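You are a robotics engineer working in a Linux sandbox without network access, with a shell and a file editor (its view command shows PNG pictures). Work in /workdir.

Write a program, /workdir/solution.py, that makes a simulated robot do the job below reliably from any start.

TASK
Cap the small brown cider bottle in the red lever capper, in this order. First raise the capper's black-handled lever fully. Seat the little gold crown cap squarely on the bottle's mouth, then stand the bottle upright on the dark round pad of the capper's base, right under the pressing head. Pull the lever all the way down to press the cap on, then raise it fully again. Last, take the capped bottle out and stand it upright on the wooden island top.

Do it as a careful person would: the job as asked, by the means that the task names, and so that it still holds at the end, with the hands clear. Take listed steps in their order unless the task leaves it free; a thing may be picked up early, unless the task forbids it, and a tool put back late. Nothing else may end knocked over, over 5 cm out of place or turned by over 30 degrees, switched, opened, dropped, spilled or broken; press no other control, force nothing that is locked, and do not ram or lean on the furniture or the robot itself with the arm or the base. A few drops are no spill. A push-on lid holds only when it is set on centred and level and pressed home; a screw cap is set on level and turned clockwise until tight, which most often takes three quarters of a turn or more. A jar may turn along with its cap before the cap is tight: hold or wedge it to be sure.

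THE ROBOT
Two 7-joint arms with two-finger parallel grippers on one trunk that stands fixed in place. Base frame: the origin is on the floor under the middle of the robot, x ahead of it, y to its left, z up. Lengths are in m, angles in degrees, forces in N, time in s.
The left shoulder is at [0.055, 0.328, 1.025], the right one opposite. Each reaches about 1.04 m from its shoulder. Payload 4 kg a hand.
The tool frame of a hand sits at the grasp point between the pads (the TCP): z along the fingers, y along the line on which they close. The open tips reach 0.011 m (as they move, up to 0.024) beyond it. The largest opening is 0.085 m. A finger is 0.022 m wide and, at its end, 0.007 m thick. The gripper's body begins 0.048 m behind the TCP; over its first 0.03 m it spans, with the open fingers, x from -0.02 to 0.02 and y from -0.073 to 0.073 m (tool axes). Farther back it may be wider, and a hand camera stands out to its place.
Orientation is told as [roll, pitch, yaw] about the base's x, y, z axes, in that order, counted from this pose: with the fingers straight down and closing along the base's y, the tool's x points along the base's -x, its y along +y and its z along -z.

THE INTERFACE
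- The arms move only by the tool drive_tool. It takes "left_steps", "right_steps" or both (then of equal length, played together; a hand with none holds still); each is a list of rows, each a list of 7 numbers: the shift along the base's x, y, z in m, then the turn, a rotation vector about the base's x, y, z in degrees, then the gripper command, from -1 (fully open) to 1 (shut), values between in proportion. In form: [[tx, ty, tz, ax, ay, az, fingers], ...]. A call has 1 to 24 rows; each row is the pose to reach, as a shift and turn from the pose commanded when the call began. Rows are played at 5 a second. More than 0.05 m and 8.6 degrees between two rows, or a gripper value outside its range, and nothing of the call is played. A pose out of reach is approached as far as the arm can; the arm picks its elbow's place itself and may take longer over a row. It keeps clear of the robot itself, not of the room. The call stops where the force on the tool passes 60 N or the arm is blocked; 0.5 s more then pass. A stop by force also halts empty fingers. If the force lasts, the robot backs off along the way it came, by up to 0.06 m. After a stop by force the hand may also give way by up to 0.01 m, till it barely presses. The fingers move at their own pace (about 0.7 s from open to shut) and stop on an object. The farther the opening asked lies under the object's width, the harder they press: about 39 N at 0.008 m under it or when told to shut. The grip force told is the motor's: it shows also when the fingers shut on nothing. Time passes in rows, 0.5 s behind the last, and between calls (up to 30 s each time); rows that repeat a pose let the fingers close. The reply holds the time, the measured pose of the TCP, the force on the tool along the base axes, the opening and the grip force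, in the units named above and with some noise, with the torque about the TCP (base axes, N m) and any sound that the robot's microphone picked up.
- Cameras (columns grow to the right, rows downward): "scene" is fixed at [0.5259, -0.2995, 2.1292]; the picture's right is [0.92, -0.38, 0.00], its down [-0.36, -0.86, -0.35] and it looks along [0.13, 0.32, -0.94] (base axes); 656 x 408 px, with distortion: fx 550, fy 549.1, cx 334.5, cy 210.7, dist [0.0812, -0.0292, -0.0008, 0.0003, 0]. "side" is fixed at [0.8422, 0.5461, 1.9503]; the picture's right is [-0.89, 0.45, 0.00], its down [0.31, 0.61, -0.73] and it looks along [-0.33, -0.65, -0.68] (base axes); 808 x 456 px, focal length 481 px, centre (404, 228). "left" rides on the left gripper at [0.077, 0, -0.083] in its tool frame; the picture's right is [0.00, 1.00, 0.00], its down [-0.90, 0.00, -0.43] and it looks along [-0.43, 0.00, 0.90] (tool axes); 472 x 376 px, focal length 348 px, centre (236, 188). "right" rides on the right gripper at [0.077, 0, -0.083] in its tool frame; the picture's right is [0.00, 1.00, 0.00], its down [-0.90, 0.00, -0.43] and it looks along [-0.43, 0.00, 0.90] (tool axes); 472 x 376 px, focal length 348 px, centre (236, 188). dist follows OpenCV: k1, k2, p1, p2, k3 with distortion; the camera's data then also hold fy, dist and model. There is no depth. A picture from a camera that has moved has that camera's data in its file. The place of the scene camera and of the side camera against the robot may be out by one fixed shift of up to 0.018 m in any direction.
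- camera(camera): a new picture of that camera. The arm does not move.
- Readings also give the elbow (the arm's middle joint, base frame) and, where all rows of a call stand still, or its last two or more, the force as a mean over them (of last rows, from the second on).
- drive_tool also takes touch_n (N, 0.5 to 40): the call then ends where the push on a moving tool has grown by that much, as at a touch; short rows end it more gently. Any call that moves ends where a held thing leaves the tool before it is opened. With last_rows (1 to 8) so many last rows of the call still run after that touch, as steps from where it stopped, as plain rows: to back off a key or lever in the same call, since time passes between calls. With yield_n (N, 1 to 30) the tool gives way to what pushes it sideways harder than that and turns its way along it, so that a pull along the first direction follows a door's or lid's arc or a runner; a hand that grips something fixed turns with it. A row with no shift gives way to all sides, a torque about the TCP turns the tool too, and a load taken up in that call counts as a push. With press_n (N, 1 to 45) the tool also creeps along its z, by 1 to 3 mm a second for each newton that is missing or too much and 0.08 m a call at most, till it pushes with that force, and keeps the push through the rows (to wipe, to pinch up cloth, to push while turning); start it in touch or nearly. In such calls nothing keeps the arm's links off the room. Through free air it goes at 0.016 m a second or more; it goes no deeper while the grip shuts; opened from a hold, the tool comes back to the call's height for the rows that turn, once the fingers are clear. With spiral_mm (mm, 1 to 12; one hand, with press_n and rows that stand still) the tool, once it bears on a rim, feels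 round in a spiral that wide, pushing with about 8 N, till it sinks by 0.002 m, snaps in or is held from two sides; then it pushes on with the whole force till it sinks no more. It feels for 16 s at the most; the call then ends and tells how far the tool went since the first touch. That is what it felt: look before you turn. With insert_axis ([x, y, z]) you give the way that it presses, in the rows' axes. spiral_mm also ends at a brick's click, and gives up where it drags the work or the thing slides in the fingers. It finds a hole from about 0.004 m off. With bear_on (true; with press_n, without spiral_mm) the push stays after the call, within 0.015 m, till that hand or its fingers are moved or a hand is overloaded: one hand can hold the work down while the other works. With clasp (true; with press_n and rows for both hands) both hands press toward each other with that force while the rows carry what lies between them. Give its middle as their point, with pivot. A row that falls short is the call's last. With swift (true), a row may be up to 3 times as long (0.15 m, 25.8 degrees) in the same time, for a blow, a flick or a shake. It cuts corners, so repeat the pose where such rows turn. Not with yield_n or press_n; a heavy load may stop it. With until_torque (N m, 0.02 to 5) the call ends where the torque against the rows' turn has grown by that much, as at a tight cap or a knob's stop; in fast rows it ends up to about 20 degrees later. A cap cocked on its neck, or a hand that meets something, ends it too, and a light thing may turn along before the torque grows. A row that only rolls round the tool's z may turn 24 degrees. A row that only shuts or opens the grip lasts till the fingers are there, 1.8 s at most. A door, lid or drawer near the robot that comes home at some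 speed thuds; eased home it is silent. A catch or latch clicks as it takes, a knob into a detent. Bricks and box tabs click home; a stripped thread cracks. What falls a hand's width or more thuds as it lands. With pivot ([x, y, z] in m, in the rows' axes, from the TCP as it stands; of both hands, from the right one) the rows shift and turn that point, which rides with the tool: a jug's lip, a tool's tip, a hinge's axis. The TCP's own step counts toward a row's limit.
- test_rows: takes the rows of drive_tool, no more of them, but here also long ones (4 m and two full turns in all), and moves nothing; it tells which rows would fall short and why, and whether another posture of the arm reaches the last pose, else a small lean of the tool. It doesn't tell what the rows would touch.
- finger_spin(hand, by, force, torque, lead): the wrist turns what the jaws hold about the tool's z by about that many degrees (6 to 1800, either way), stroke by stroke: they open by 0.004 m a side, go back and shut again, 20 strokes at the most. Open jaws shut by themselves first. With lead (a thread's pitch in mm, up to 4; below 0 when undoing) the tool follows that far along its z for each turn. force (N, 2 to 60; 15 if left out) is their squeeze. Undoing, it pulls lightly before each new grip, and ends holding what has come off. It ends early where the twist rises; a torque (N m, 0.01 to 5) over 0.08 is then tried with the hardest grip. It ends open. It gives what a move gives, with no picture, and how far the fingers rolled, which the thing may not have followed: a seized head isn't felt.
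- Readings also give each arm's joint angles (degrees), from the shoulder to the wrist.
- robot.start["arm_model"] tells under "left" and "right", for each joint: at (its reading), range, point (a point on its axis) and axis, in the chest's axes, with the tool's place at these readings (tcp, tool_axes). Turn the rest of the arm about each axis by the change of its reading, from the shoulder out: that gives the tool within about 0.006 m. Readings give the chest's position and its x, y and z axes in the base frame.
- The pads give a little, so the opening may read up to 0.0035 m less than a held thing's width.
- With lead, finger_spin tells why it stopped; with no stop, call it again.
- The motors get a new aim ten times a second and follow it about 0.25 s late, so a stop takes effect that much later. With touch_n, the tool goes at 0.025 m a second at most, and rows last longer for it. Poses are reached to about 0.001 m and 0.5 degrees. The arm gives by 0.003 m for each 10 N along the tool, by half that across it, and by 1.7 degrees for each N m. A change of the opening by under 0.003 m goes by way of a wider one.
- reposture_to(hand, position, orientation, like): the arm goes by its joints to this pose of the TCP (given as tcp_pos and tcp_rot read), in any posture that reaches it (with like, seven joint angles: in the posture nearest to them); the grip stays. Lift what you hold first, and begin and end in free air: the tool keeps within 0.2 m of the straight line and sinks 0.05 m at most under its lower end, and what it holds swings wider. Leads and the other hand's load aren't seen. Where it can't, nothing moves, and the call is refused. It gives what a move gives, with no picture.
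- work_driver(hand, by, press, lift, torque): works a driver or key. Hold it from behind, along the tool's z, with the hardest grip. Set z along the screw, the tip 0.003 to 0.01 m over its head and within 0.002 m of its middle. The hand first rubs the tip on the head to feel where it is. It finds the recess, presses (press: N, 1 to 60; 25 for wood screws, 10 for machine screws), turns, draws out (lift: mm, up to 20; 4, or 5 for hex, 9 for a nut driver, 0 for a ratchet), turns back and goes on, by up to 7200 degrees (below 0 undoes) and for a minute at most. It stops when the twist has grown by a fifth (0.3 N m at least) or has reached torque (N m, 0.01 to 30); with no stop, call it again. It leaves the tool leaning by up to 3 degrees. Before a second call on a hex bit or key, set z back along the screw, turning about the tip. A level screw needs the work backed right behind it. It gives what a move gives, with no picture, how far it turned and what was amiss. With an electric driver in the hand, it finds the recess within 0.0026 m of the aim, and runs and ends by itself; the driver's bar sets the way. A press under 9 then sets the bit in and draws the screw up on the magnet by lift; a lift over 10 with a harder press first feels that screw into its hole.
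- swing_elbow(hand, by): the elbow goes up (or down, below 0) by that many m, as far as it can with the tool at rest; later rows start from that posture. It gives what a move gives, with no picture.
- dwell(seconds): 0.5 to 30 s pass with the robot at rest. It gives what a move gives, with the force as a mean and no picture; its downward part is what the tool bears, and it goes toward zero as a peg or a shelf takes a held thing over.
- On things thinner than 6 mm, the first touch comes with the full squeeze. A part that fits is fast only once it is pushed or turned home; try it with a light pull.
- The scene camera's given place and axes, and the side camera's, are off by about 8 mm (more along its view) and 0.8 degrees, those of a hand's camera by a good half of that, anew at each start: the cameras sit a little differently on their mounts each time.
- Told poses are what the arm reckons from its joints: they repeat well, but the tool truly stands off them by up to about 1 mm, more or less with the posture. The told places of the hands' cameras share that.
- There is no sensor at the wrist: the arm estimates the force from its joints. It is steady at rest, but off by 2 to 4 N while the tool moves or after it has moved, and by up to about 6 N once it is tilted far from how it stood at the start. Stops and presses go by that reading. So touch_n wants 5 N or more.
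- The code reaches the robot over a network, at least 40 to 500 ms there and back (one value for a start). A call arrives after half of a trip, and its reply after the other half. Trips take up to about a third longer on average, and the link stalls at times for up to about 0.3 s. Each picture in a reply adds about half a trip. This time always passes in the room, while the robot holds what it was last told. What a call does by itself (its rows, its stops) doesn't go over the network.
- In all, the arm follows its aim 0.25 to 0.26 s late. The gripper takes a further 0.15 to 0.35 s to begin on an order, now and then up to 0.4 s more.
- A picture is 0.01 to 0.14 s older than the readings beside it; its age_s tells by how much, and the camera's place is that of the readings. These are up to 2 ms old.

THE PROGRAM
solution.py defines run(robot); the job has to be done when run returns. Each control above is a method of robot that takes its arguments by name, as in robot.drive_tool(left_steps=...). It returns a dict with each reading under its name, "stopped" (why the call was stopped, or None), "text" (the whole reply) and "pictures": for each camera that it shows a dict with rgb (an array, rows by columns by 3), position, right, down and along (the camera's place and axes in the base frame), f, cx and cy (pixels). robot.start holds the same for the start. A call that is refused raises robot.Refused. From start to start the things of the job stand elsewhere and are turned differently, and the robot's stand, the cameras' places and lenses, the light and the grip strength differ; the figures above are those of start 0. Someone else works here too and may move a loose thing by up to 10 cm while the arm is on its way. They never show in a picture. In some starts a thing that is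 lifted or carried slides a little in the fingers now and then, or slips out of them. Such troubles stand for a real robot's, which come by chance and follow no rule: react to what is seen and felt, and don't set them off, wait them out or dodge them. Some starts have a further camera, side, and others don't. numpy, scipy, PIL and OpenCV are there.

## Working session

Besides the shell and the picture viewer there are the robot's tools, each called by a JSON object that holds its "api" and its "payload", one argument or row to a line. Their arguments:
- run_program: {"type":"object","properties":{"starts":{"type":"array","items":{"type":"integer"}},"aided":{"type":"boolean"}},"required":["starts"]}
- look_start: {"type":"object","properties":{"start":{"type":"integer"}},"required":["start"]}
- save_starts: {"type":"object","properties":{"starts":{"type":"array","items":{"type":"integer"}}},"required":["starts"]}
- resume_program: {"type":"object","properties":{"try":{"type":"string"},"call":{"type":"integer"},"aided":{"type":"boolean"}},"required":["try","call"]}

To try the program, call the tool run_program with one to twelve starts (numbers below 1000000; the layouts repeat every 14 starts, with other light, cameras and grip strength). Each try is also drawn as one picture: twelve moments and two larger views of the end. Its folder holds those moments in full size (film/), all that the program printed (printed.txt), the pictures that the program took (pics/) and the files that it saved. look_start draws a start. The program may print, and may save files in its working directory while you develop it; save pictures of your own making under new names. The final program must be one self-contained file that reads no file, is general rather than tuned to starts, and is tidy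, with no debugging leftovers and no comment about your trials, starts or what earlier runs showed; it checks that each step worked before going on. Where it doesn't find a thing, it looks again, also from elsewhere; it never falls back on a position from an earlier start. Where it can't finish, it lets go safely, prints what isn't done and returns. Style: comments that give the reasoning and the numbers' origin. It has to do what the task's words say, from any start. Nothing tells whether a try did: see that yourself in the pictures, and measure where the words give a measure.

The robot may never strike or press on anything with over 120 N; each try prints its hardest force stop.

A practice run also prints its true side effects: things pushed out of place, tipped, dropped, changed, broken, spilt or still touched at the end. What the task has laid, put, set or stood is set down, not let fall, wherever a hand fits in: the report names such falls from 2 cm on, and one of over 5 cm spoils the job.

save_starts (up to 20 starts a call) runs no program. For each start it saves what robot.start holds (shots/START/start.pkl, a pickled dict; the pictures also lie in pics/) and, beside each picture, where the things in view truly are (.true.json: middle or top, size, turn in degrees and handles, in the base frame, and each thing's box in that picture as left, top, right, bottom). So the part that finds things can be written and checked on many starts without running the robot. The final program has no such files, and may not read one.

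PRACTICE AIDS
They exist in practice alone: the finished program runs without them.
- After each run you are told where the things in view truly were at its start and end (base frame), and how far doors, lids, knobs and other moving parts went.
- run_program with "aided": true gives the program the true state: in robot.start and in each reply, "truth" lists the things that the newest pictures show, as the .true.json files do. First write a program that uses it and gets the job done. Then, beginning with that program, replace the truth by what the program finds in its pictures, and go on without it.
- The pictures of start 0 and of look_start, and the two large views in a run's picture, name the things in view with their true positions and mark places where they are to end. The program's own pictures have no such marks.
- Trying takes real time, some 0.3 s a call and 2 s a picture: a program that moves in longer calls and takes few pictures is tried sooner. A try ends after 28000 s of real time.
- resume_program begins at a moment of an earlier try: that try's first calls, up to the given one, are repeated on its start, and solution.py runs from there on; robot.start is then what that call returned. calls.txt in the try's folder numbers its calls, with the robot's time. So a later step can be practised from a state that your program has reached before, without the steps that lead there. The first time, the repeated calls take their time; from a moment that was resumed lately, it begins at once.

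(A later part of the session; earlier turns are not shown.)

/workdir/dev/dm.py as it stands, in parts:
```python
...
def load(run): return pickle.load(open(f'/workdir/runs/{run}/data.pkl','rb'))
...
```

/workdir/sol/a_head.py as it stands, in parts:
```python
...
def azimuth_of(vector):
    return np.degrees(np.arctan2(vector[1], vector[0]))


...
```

View /tmp/s.png

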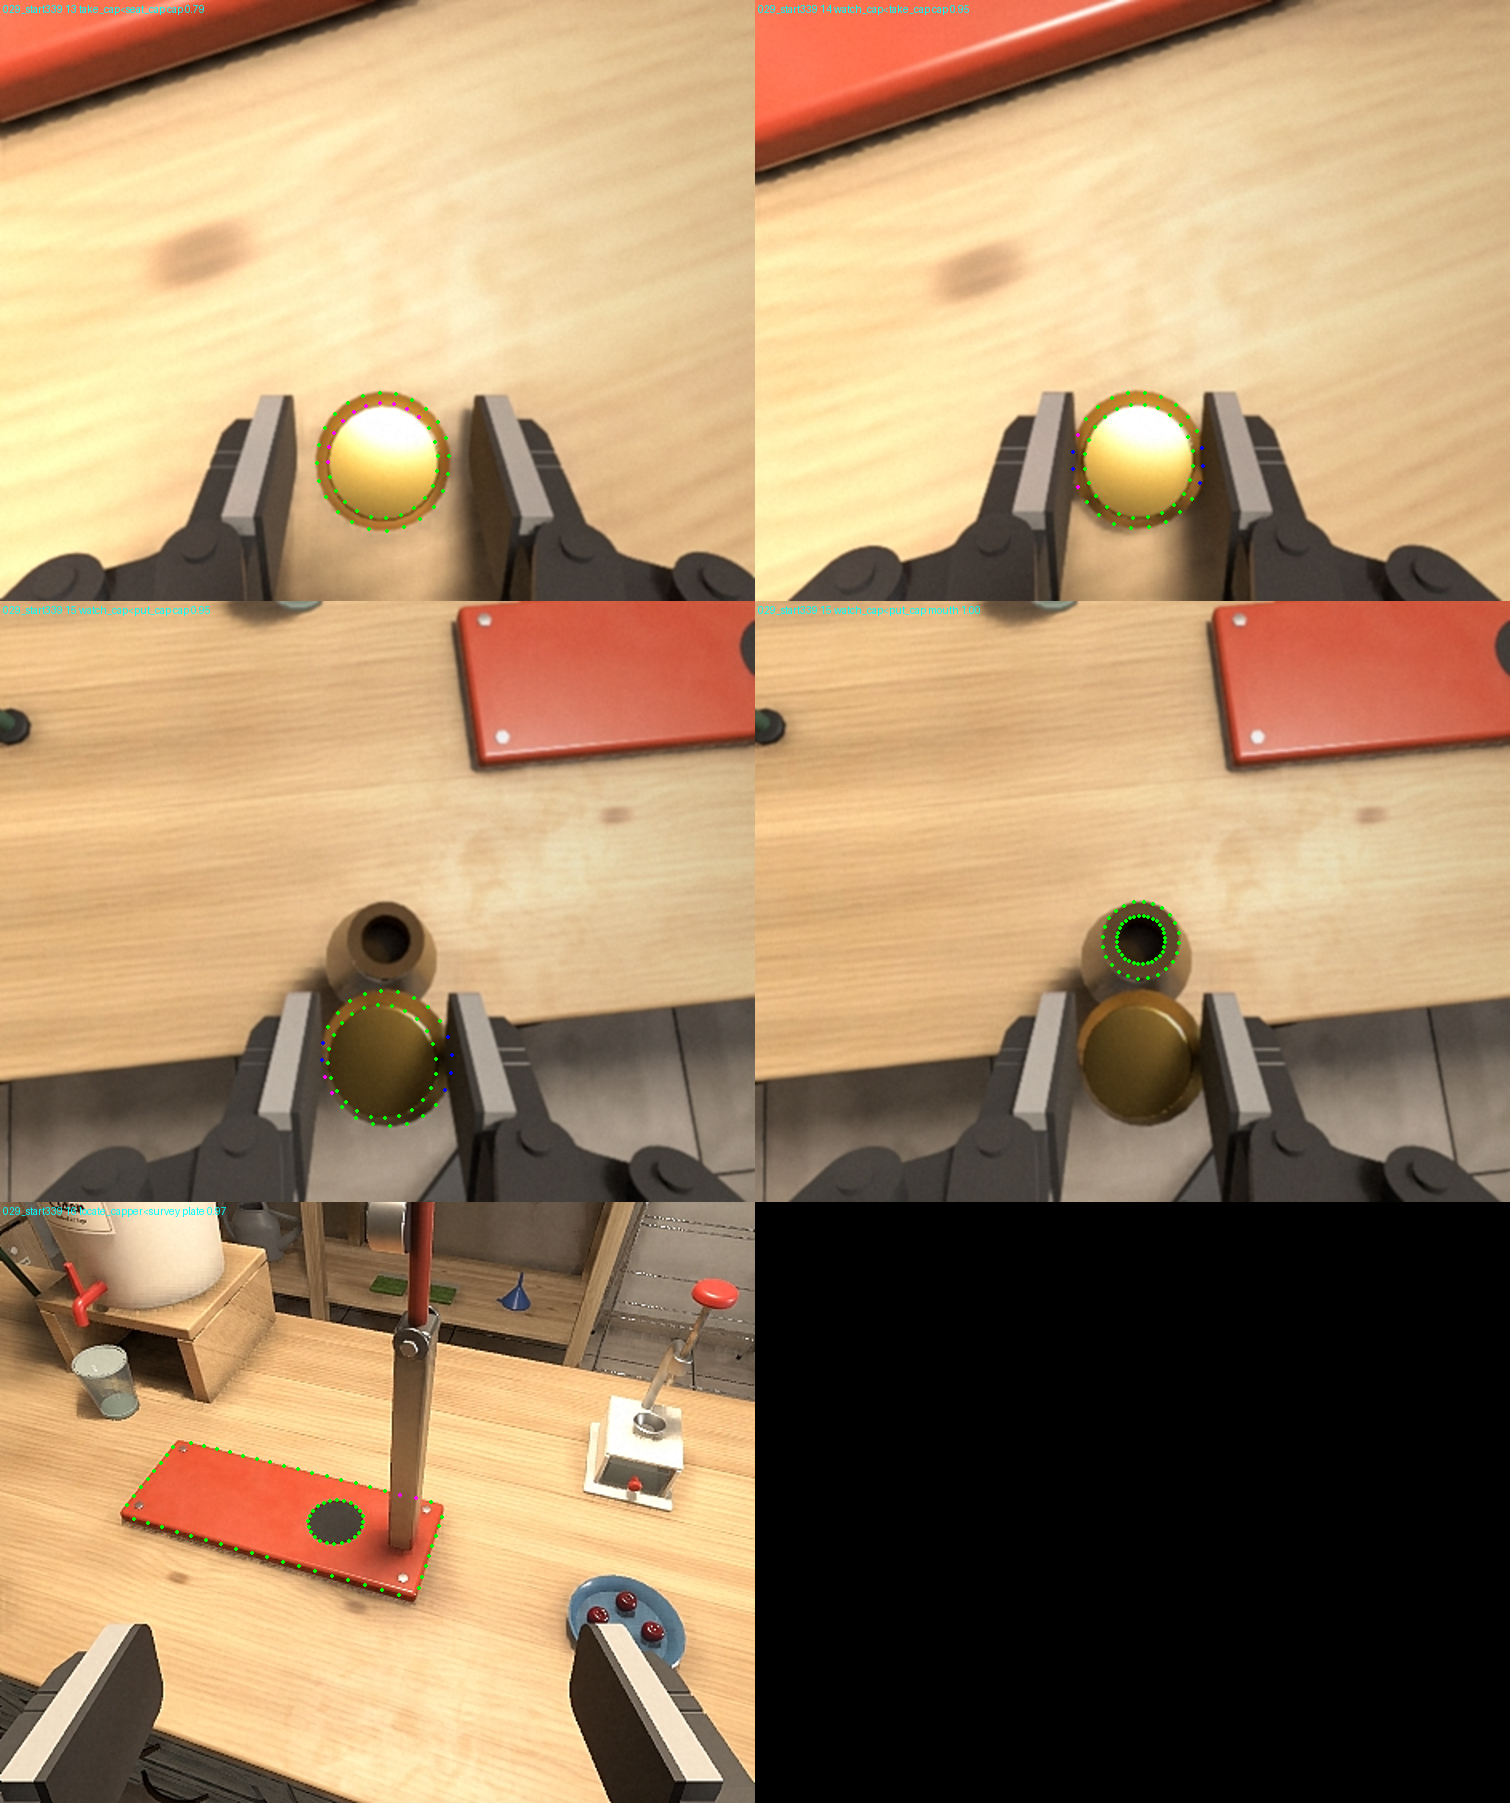

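```bash
cd /workdir/dev && cat sl.py; cat > q26.py <<'E'
"""true pose of the held cap in the tool, in all runs"""
from q0 import *
n=0
for run in sorted(os.path.basename(p) for a in sys.argv[1:] for p in glob.glob(f'/workdir/runs/{a}*')):
    try: D=load(run)
    except Exception: continue
    out=[]; ref=None; big=False
    for k,d in enumerate(D):
        if d['tag'].startswith('watch_cap'):
            T=d['truth']['crown cap']; p=(np.array(T['centre'])-d['place'])@d['axes']*1e3
            if 'take' in d['tag']: ref=p; n+=1; out.append(f"| {p.round(0)} t{T['tilt']} w{d['width']*1e3:.1f}")
            elif ref is not None:
                e=p-ref; big|=np.linalg.norm(e)>1.6 or T['tilt']>2; out.append(f"{e.round(0)} t{T['tilt']} w{d['width']*1e3:.1f}")
    if big: print(run,*out)
print(n)
E
python q26.py 015 016 017 018 019 021 023 028 029
```

```text
"""True slide (mm) and forward tilt of the held bottle, and true shift of the held cap."""
from q0 import *
for run in sorted(os.path.basename(p) for a in sys.argv[1:] for p in glob.glob(f'/workdir/runs/{a}*')):
    out=[]; ref=None; cref=None; any_=False
    for k,d in enumerate(load(run)):
        T=d['truth']
        if d['cam']=='right' and d['tag'].startswith(('take_bottle','bring_bottle')):
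            c=np.array(T['small cider bottle']['centre']); ax=unit(np.array(T['small cider bottle mouth']['top'])-c); f=unit(d['axes'][:,2]*[1,1,0])
            rel=(c-d['place'])@d['axes']; h=(c-d['place'])[2]
            if d['tag'].startswith('take'): ref=h; out.append('|')
            else:
                s=(h-ref)*1e3; t=T['small cider bottle']['tilt']*np.sign(ax@f); out.append('.' if abs(s)<2 and abs(t)<1.5 else f'{s:.0f}/{t:.0f}')
        if d['tag'].startswith('watch_cap<'):
            t=T['crown cap']; rel=(np.array(t['centre'])-d['place'])@d['axes']*1e3
            if 'take_cap' in d['tag']: cref=rel
            out.append('c' if np.linalg.norm(rel-cref)<1.5 and t['tilt']<3 else f"c{np.linalg.norm(rel-cref):.0f}/{t['tilt']:.0f}")
    print(run,*out)
015_start200 | [-8. -1. 20.] t0 w30.0 [-1.  1.  1.] t0 w30.0 [-1.  0.  0.] t0 w30.0 [-1.  1.  1.] t0 w30.0 [-42. 129. 329.] t0 w49.5
015_start201 | [-13.   2.  25.] t0 w29.6 [ 2. -1.  0.] t0 w29.6 [3. 0. 0.] t0 w29.6 [2. 1. 1.] t0 w29.6 [ 2. -0. -1.] t0 w29.6 [ 2. -0.  1.] t0 w29.6 [ 2.  0. -0.] t0 w29.6 [ 2. -1.  1.] t0 w29.6 [-15. 166. 358.] t0 w50.4
015_start202 | [-11.  -0.  23.] t0 w30.7 [ 1.  1. -0.] t0 w30.7 [ 1.  1. -0.] t0 w30.7 [ 1.  0. -0.] t0 w30.7 [-40.  26. 328.] t0 w50.4
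015_start203 | [-8.  1. 21.] t0 w29.9 [-1. -2. -1.] t0 w29.2 [-1. -1. -0.] t0 w29.2 [-1. -1.  0.] t0 w29.2 [-44.  29. 325.] t0 w50.3
015_start204 | [-9. -1. 21.] t0 w30.1 [1. 1. 1.] t0 w30.1 [ 0. -0.  0.] t0 w30.1 [0. 0. 0.] t0 w30.1 [-35. 125. 335.] t0 w49.6
015_start205 | [-9. -0. 22.] t0 w30.4 [-0. -0.  1.] t0 w30.4 [-1.  1.  1.] t1 w30.4 [-1.  0. -0.] t0 w30.4 [-63.  67. 298.] t0 w50.0
015_start206 | [-9.  0. 21.] t0 w29.5 [-0. -2.  0.] t0 w29.2 [-1. -1. -1.] t0 w29.2 [-1. -1.  0.] t0 w29.2 [ -0. 141. 388.] t0 w50.4
015_start207 | [-8. -0. 22.] t1 w30.4 [ 0. -0. -0.] t1 w30.4 [ 0. -0. -0.] t1 w30.4 [-0. -0.  0.] t1 w30.4 [-65.  69. 295.] t0 w50.0
015_start208 | [-9.  0. 21.] t0 w29.6 [ 0. -1.  1.] t0 w29.6 [1. 0. 1.] t0 w29.6 [1. 1. 0.] t0 w29.6 [-77.  82. 276.] t0 w50.3
015_start209 | [-9. -0. 22.] t0 w30.1 [-1.  0.  1.] t0 w29.7 [-1.  0. -1.] t0 w29.7 [-1. -0. -1.] t0 w29.7 [-29. 177. 345.] t0 w50.4
015_start211 | [-10.   1.  21.] t0 w29.6 [ 0. -1.  0.] t0 w29.6 [ 0. -0.  0.] t0 w29.6 [-0. -1.  0.] t0 w29.6 [-61.  82. 300.] t0 w50.4
016_start201 | [-12.   1.  26.] t0 w29.6 [ 3.  0. -0.] t0 w29.6 [ 3.  0. -1.] t0 w29.6 [2. 1. 1.] t0 w29.6
016_start203 | [-8.  1. 21.] t0 w29.9 [-1. -1. -0.] t0 w29.9 [-0. -1. -1.] t0 w29.9 [-1. -1.  1.] t0 w29.9
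017_start212 | [-9.  0. 21.] t0 w30.3 [-1. -0.  0.] t2 w29.6 [-2. -0. -0.] t2 w29.6 [-1. -0. -0.] t2 w29.6
017_start214 | [-7. -1. 20.] t0 w30.4 [-1.  0. -0.] t0 w30.4 [-1.  0.  0.] t0 w30.4 [-2.  1.  1.] t0 w30.4
017_start217 | [-9.  0. 22.] t0 w30.4 [-2. -0. -0.] t2 w29.7 [-2. -0. -0.] t2 w29.7 [-2.  1.  1.] t2 w29.7
018_start225 | [-9.  1. 21.] t1 w30.0 [-0.  1.  1.] t1 w30.0 [-0.  0. -0.] t1 w30.0 [-0.  0. -0.] t1 w30.0
018_start228 | [-10.   0.  22.] t0 w30.3 [ 1. -0. -1.] t0 w30.3 [ 0.  0. -1.] t0 w30.3 [-2. -0. -0.] t3 w29.6
021_start236 | [-9.  0. 22.] t0 w29.6 [-2.  0.  4.] t1 w29.6 [-2. -1.  3.] t1 w29.6 [-2. -0.  3.] t1 w29.6
021_start237 | [-8.  2. 21.] t0 w29.6 [ 0. -0. -1.] t1 w29.6 [-0. -1. -1.] t0 w29.6 [-1. -2.  0.] t0 w29.6
021_start239 | [-9. -1. 21.] t0 w30.0 [-1.  0.  1.] t0 w30.0 [-1.  1.  1.] t0 w30.0 [-1.  1.  1.] t0 w30.0
021_start246 | [-11.  -2.  22.] t0 w30.0 [-0.  1.  1.] t0 w30.0 [0. 2. 1.] t0 w30.0 [0. 1. 2.] t0 w30.0
023_start310 | [-9. -0. 22.] t0 w30.8 [-1.  0.  1.] t11 w29.9 [-1. -0.  1.] t11 w29.9 [-1.  0.  0.] t11 w29.9
028_start335 | [-8. -0. 21.] t0 w30.0 [-2.  0.  2.] t0 w29.6 [-2.  0.  1.] t0 w29.6 [-2.  0.  1.] t0 w29.6
029_start339 | [-9.  0. 21.] t0 w30.7 [-0. -0.  1.] t12 w30.4
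75
```

```bash
cd /workdir/dev && cat > q27.py <<'E'
from q0 import *
R=[]
for run in sorted(os.path.basename(p) for a in sys.argv[1:] for p in glob.glob(f'/workdir/runs/{a}*')):
    try: D=load(run)
    except Exception: continue
    for k,d in enumerate(D):
        if d['tag'].startswith('watch_cap') and 'crown cap' in d['truth'] and 0.026<d['width']<0.034:
            T=d['truth']['crown cap']; rel=(T['yaw']-azimuth_of(d['axes'][:,2]))%360
            p=(np.array(T['centre'])-d['place'])@d['axes']*1e3
            if 'take' in d['tag']: R.append((rel,d['width']*1e3,run[9:],0)); w=d['width']
            elif abs(d['width']-w)>2e-4 and d['width']<0.04: R.append((rel,d['width']*1e3,run[9:],1)); w=d['width']
pickle.dump(R,open('/tmp/w.pkl','wb'))
A=np.array([r[:2] for r in R])
for n in range(5,22):
    X=np.column_stack([np.ones(len(A)),np.cos(np.radians(n*A[:,0])),np.sin(np.radians(n*A[:,0]))]); c=np.linalg.lstsq(X,A[:,1],rcond=None)[0]
    print(n,round(np.std(A[:,1]-X@c),2),end='; ')
print()
print(' '.join(f"{r[0]%180:.0f}:{r[1]:.1f}{'*' if r[3] else ''}" for r in sorted(R,key=lambda r:r[0]%180)))
E
python q27.py 015 016 017 018 019 021 023 028 029; grep -h "take_cap\|put_cap" ../runs/028_start339/log.txt | grep -v PIC | cut -c1-110 | sed -n 10,24p
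```

```text
5 0.45; 6 0.47; 7 0.48; 8 0.44; 9 0.46; 10 0.19; 11 0.45; 12 0.46; 13 0.46; 14 0.48; 15 0.45; 16 0.47; 17 0.43; 18 0.46; 19 0.47; 20 0.43; 21 0.47; 
27:30.4 28:30.4* 33:29.7* 36:29.2* 36:29.6* 37:29.5* 40:29.5* 40:29.9 41:30.0 41:29.9 41:30.0* 41:30.0 41:29.9 41:29.9 46:30.8 49:30.7 49:30.7 49:30.7 49:30.8 50:30.8 58:30.7 62:30.9 62:30.3* 73:29.6 73:29.6* 73:29.6 73:29.6 75:29.9 80:30.4* 86:30.8 87:30.8 87:30.8* 87:30.8 87:31.0 87:30.8 87:30.7 91:30.7* 91:30.8 91:30.7 91:30.8 105:30.0* 107:29.6* 107:29.6* 108:29.6* 108:29.2* 109:29.2* 110:29.6 110:29.5 110:29.6 110:29.6* 110:29.6 111:29.6* 114:30.4 114:30.0 115:30.4 115:30.3 115:30.3 115:30.4 115:30.3* 117:30.4 126:30.8 126:30.8 126:30.8 126:30.8* 126:30.8 130:30.8 132:30.8 136:30.4 137:30.4 137:30.4 137:30.4 137:30.4* 138:30.4 138:30.0* 140:30.1 140:29.9 140:30.0* 140:30.0 140:30.0* 140:30.0 140:30.0 140:30.1 141:30.0 141:30.0 141:29.6 141:29.6 142:29.6 142:29.5 142:29.6 143:29.6 143:29.7 143:29.6 143:29.7* 144:29.6* 146:29.9* 171:30.4* 171:30.4 171:30.4 171:30.5 171:30.5 174:29.9 174:30.1 174:30.0 175:30.0 178:29.6* 179:29.6 180:29.6*
#41 t73 l take_cap<seat_cap                [0.6141 0.0171 0.8853] F [-0.5, 1.4, 1.0] w 0.0403 J [40, 36, 10, 1
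#43 t75 l take_cap<seat_cap                [0.6142 0.017  0.8856] F [0.2, 0.6, 0.9] w 0.0307 J [40, 36, 10, 10
#44 t76 l take_cap<seat_cap                [0.6144 0.0165 0.9056] F [0.5, 2.3, -0.9] w 0.0307 J [40, 34, 10, 1
#46 t80 l take_cap<seat_cap                [0.53   0.0479 1.1806] F [-0.1, 0.4, 0.3] w 0.0307 J [41, 8, 6, 83,
#47 t82 l put_cap<seat_cap                 [0.5361 0.2532 1.1831] F [1.5, 1.4, 1.6] w 0.0307 J [27, -2, 16, 93
#49 t84 l put_cap<seat_cap                 [0.5377 0.252  1.14  ] F [-0.3, 0.6, 1.9] w 0.0307 J [26, -1, 15, 1
#51 t85 l put_cap<seat_cap                 [0.5726 0.2484 1.136 ] F [0.4, 1.5, 0.4] w 0.0307 J [25, 4, 16, 96,
#53 t87 l put_cap<seat_cap                 [0.5724 0.2472 1.1323] F [0.5, 0.0, 1.1] w 0.0307 J [25, 4, 16, 97,
#54 t88 l set_cap_down<put_cap             [0.5728 0.2475 1.1298] F [1.0, 0.8, 1.9] w 0.0307 J [25, 4, 16, 97,
#55 t89 l set_cap_down<put_cap             [0.5729 0.2474 1.1269] F [0.5, -0.7, 1.7] w 0.0307 J [25, 4, 16, 98
#56 t90 l set_cap_down<put_cap             [0.573  0.2473 1.1265] F [0.4, 0.7, 5.2] w 0.0307 J [25, 4, 16, 98,
#57 t91 l set_cap_down<put_cap             [0.5724 0.2479 1.1266] F [0.5, 1.4, 1.9] w 0.0307 J [25, 4, 16, 98,
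#58 t92 l set_cap_down<put_cap             [0.5725 0.2477 1.1266] F [-0.6, 1.3, 1.1] w 0.0504 J [25, 4, 16, 98
#59 t94 l put_cap<seat_cap                 [0.5727 0.2474 1.1471] F [0.1, 1.3, 2.7] w 0.0504 J [25, 4, 16, 94,
#61 t95 l put_cap<seat_cap                 [0.5721 0.2476 1.181 ] F [1.2, 0.5, 1.1] w 0.0499 J [25, 3, 16, 89,
```

```bash
cd /workdir; ls; wc -l sol/*; cat build.sh; cat sol/a_head.py
```

```text
build.sh
dev
log.txt
pics
runs
shots
sol
sol_v1
sol_v2
sol_v3
sol_v4
solution.py
start0
tab.py
  124 sol/a_head.py
  286 sol/b_see.py
  158 sol/c_find.py
   66 sol/core.py
  236 sol/d_arm.py
  652 sol/e_job.py
   57 sol/motion.py
   66 sol/z_dev.py
 1645 total
#!/bin/sh
cd /workdir; cat sol/a_head.py sol/b_see.py sol/c_find.py sol/d_arm.py sol/e_job.py > solution.py
[ "$1" = final ] || cat sol/z_dev.py $1 >> solution.py
python -c "import solution" && wc -l solution.py; rm -rf __pycache__
"""Cap the cider bottle in the lever capper.

The right hand works the lever and carries the bottle; the left hand handles
the cap and watches.  Everything is measured with the two hand cameras, by
laying the known outline of a thing over the edges in a picture.  Every thing
is looked at again just before it is touched, and once more after each step.

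Units are metres, and degrees unless a name or comment says radians.
"""
import cv2
import numpy as np
from scipy.ndimage import gaussian_filter1d
from scipy.spatial.transform import Rotation

# Shapes, measured from pictures of the things.  Round things are given as
# (height over the foot, radius).
BOTTLE_HEIGHT = 0.240
BOTTLE_RADIUS = 0.0307
BOTTLE_PROFILE = [(0.040, BOTTLE_RADIUS), (0.1285, BOTTLE_RADIUS), (0.190, 0.0135), (0.2275, 0.0118)]
BOTTLE_GRIP = 0.085  # about at its centre of mass; it can slide 33 mm before the pads meet its shoulder
LIP_RADIUS, BORE_RADIUS = 0.0136, 0.00865
CAP_RIM, CAP_TOP = (0.0, 0.01595), (0.006, 0.0127)
# The capper is measured from the table under the middle of its pad: "across"
# is the way of the lever's axle, "along" the way that the lowered lever points.
PAD_HEIGHT, PAD_RADIUS = 0.020, 0.0333
PLATE_MIDDLE, PLATE_HALF_LENGTH, PLATE_HALF_WIDTH = 0.0697, 0.189, 0.069
PIVOT_ALONG, PIVOT_HEIGHT = -0.085, 0.300
# The lever is slightly bent: (distance from the pivot, offset to its upper side).
ROD, ROD_RADIUS = [(0.110, -0.0027), (0.198, -0.0054)], 0.0074
HANDLE, HANDLE_RADIUS = [(0.2046, -0.0053), (0.3152, 0.0039)], 0.0115
LEVER_LOWEST, LEVER_HIGHEST = -8.0, 90.0  # its two stops, as angles over the level

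# The robot, from its description.
FULL_OPENING = 0.085
DOWNWARD = np.diag([-1.0, 1.0, -1.0])  # tool axes at roll = pitch = yaw = 0
UP = np.array([0.0, 0.0, 1.0])

# How an edge looks: weights of red, green and blue, for a value that is higher
# inside the outline than outside.  ANY takes a step of any colour.
LIGHT = np.array([1.0, 1.0, 1.0]) / 3
RED = np.array([0.5, -0.5, 0.0])
ANY = np.zeros(3)


class Setback(Exception):
    """A try at a step went wrong; another look and another try may mend it."""


class BadGrip(Setback):
    """The cap is held, but so that it may fall out at any moment."""


class Trouble(Exception):
    """The job can't be finished."""


# ---------------------------------------------------------------- geometry

def unit(vectors):
    return vectors / (np.linalg.norm(vectors, axis=-1, keepdims=True) + 1e-12)


def turn(radians):
    """The rotation matrix of a rotation vector."""
    return Rotation.from_rotvec(radians).as_matrix()


def twist(start_axes, end_axes):
    """The rotation vector, in radians, that turns the one set of axes into the other."""
    return Rotation.from_matrix(end_axes @ start_axes.T).as_rotvec()


def heading(azimuth):
    """The level unit vector(s) that many degrees to the left of the base's x."""
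    angle = np.radians(azimuth)
    return np.stack([np.cos(angle), np.sin(angle), np.zeros_like(angle)], axis=-1)


def azimuth_of(vector):
    return np.degrees(np.arctan2(vector[1], vector[0]))


def level_distance(a, b):
    return np.linalg.norm(np.asarray(a)[..., :2] - np.asarray(b)[..., :2], axis=-1)


def at_height(place, height):
    return np.array([place[0], place[1], height])


def upright(feet):
    """The poses of things that stand at these places without any lean."""
    return np.concatenate([feet, np.zeros(feet.shape[:-1] + (2,))], axis=-1)


def lean_of(pose):
    return np.degrees(np.arctan(np.hypot(pose[3], pose[4])))


def plate_gap(capper, places):
    """How far places lie outside the capper's plate; below 0 they are over it."""
    offsets = places[..., :3] - capper[:3]
    return np.maximum(np.abs(offsets @ heading(capper[3])) - PLATE_HALF_WIDTH,
                      np.abs(offsets @ heading(capper[3] + 90) - PLATE_MIDDLE) - PLATE_HALF_LENGTH)


def grounded(capper, places):
    """The places, brought down to what is under them: the plate or the table."""
    heights = capper[2] + PAD_HEIGHT * (plate_gap(capper, places) < 0)
    return np.concatenate([places[..., :2], heights[..., None]], axis=-1)


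def edge_gap(edge, places):
    """How far places lie behind the island's front edge."""
    return (places[..., :3] - edge[:3]) @ heading(edge[3])


def grid(centre, spans, steps):
    """All parameter vectors within centre +- spans; a span of 0 keeps that one fixed."""
    counts = np.round(np.divide(spans, steps)).astype(int)
    ticks = [np.arange(-count, count + 1) * step for count, step in zip(counts, np.broadcast_to(steps, len(counts)))]
    return centre + np.stack(np.meshgrid(*ticks, indexing="ij"), axis=-1).reshape(-1, len(counts))
```

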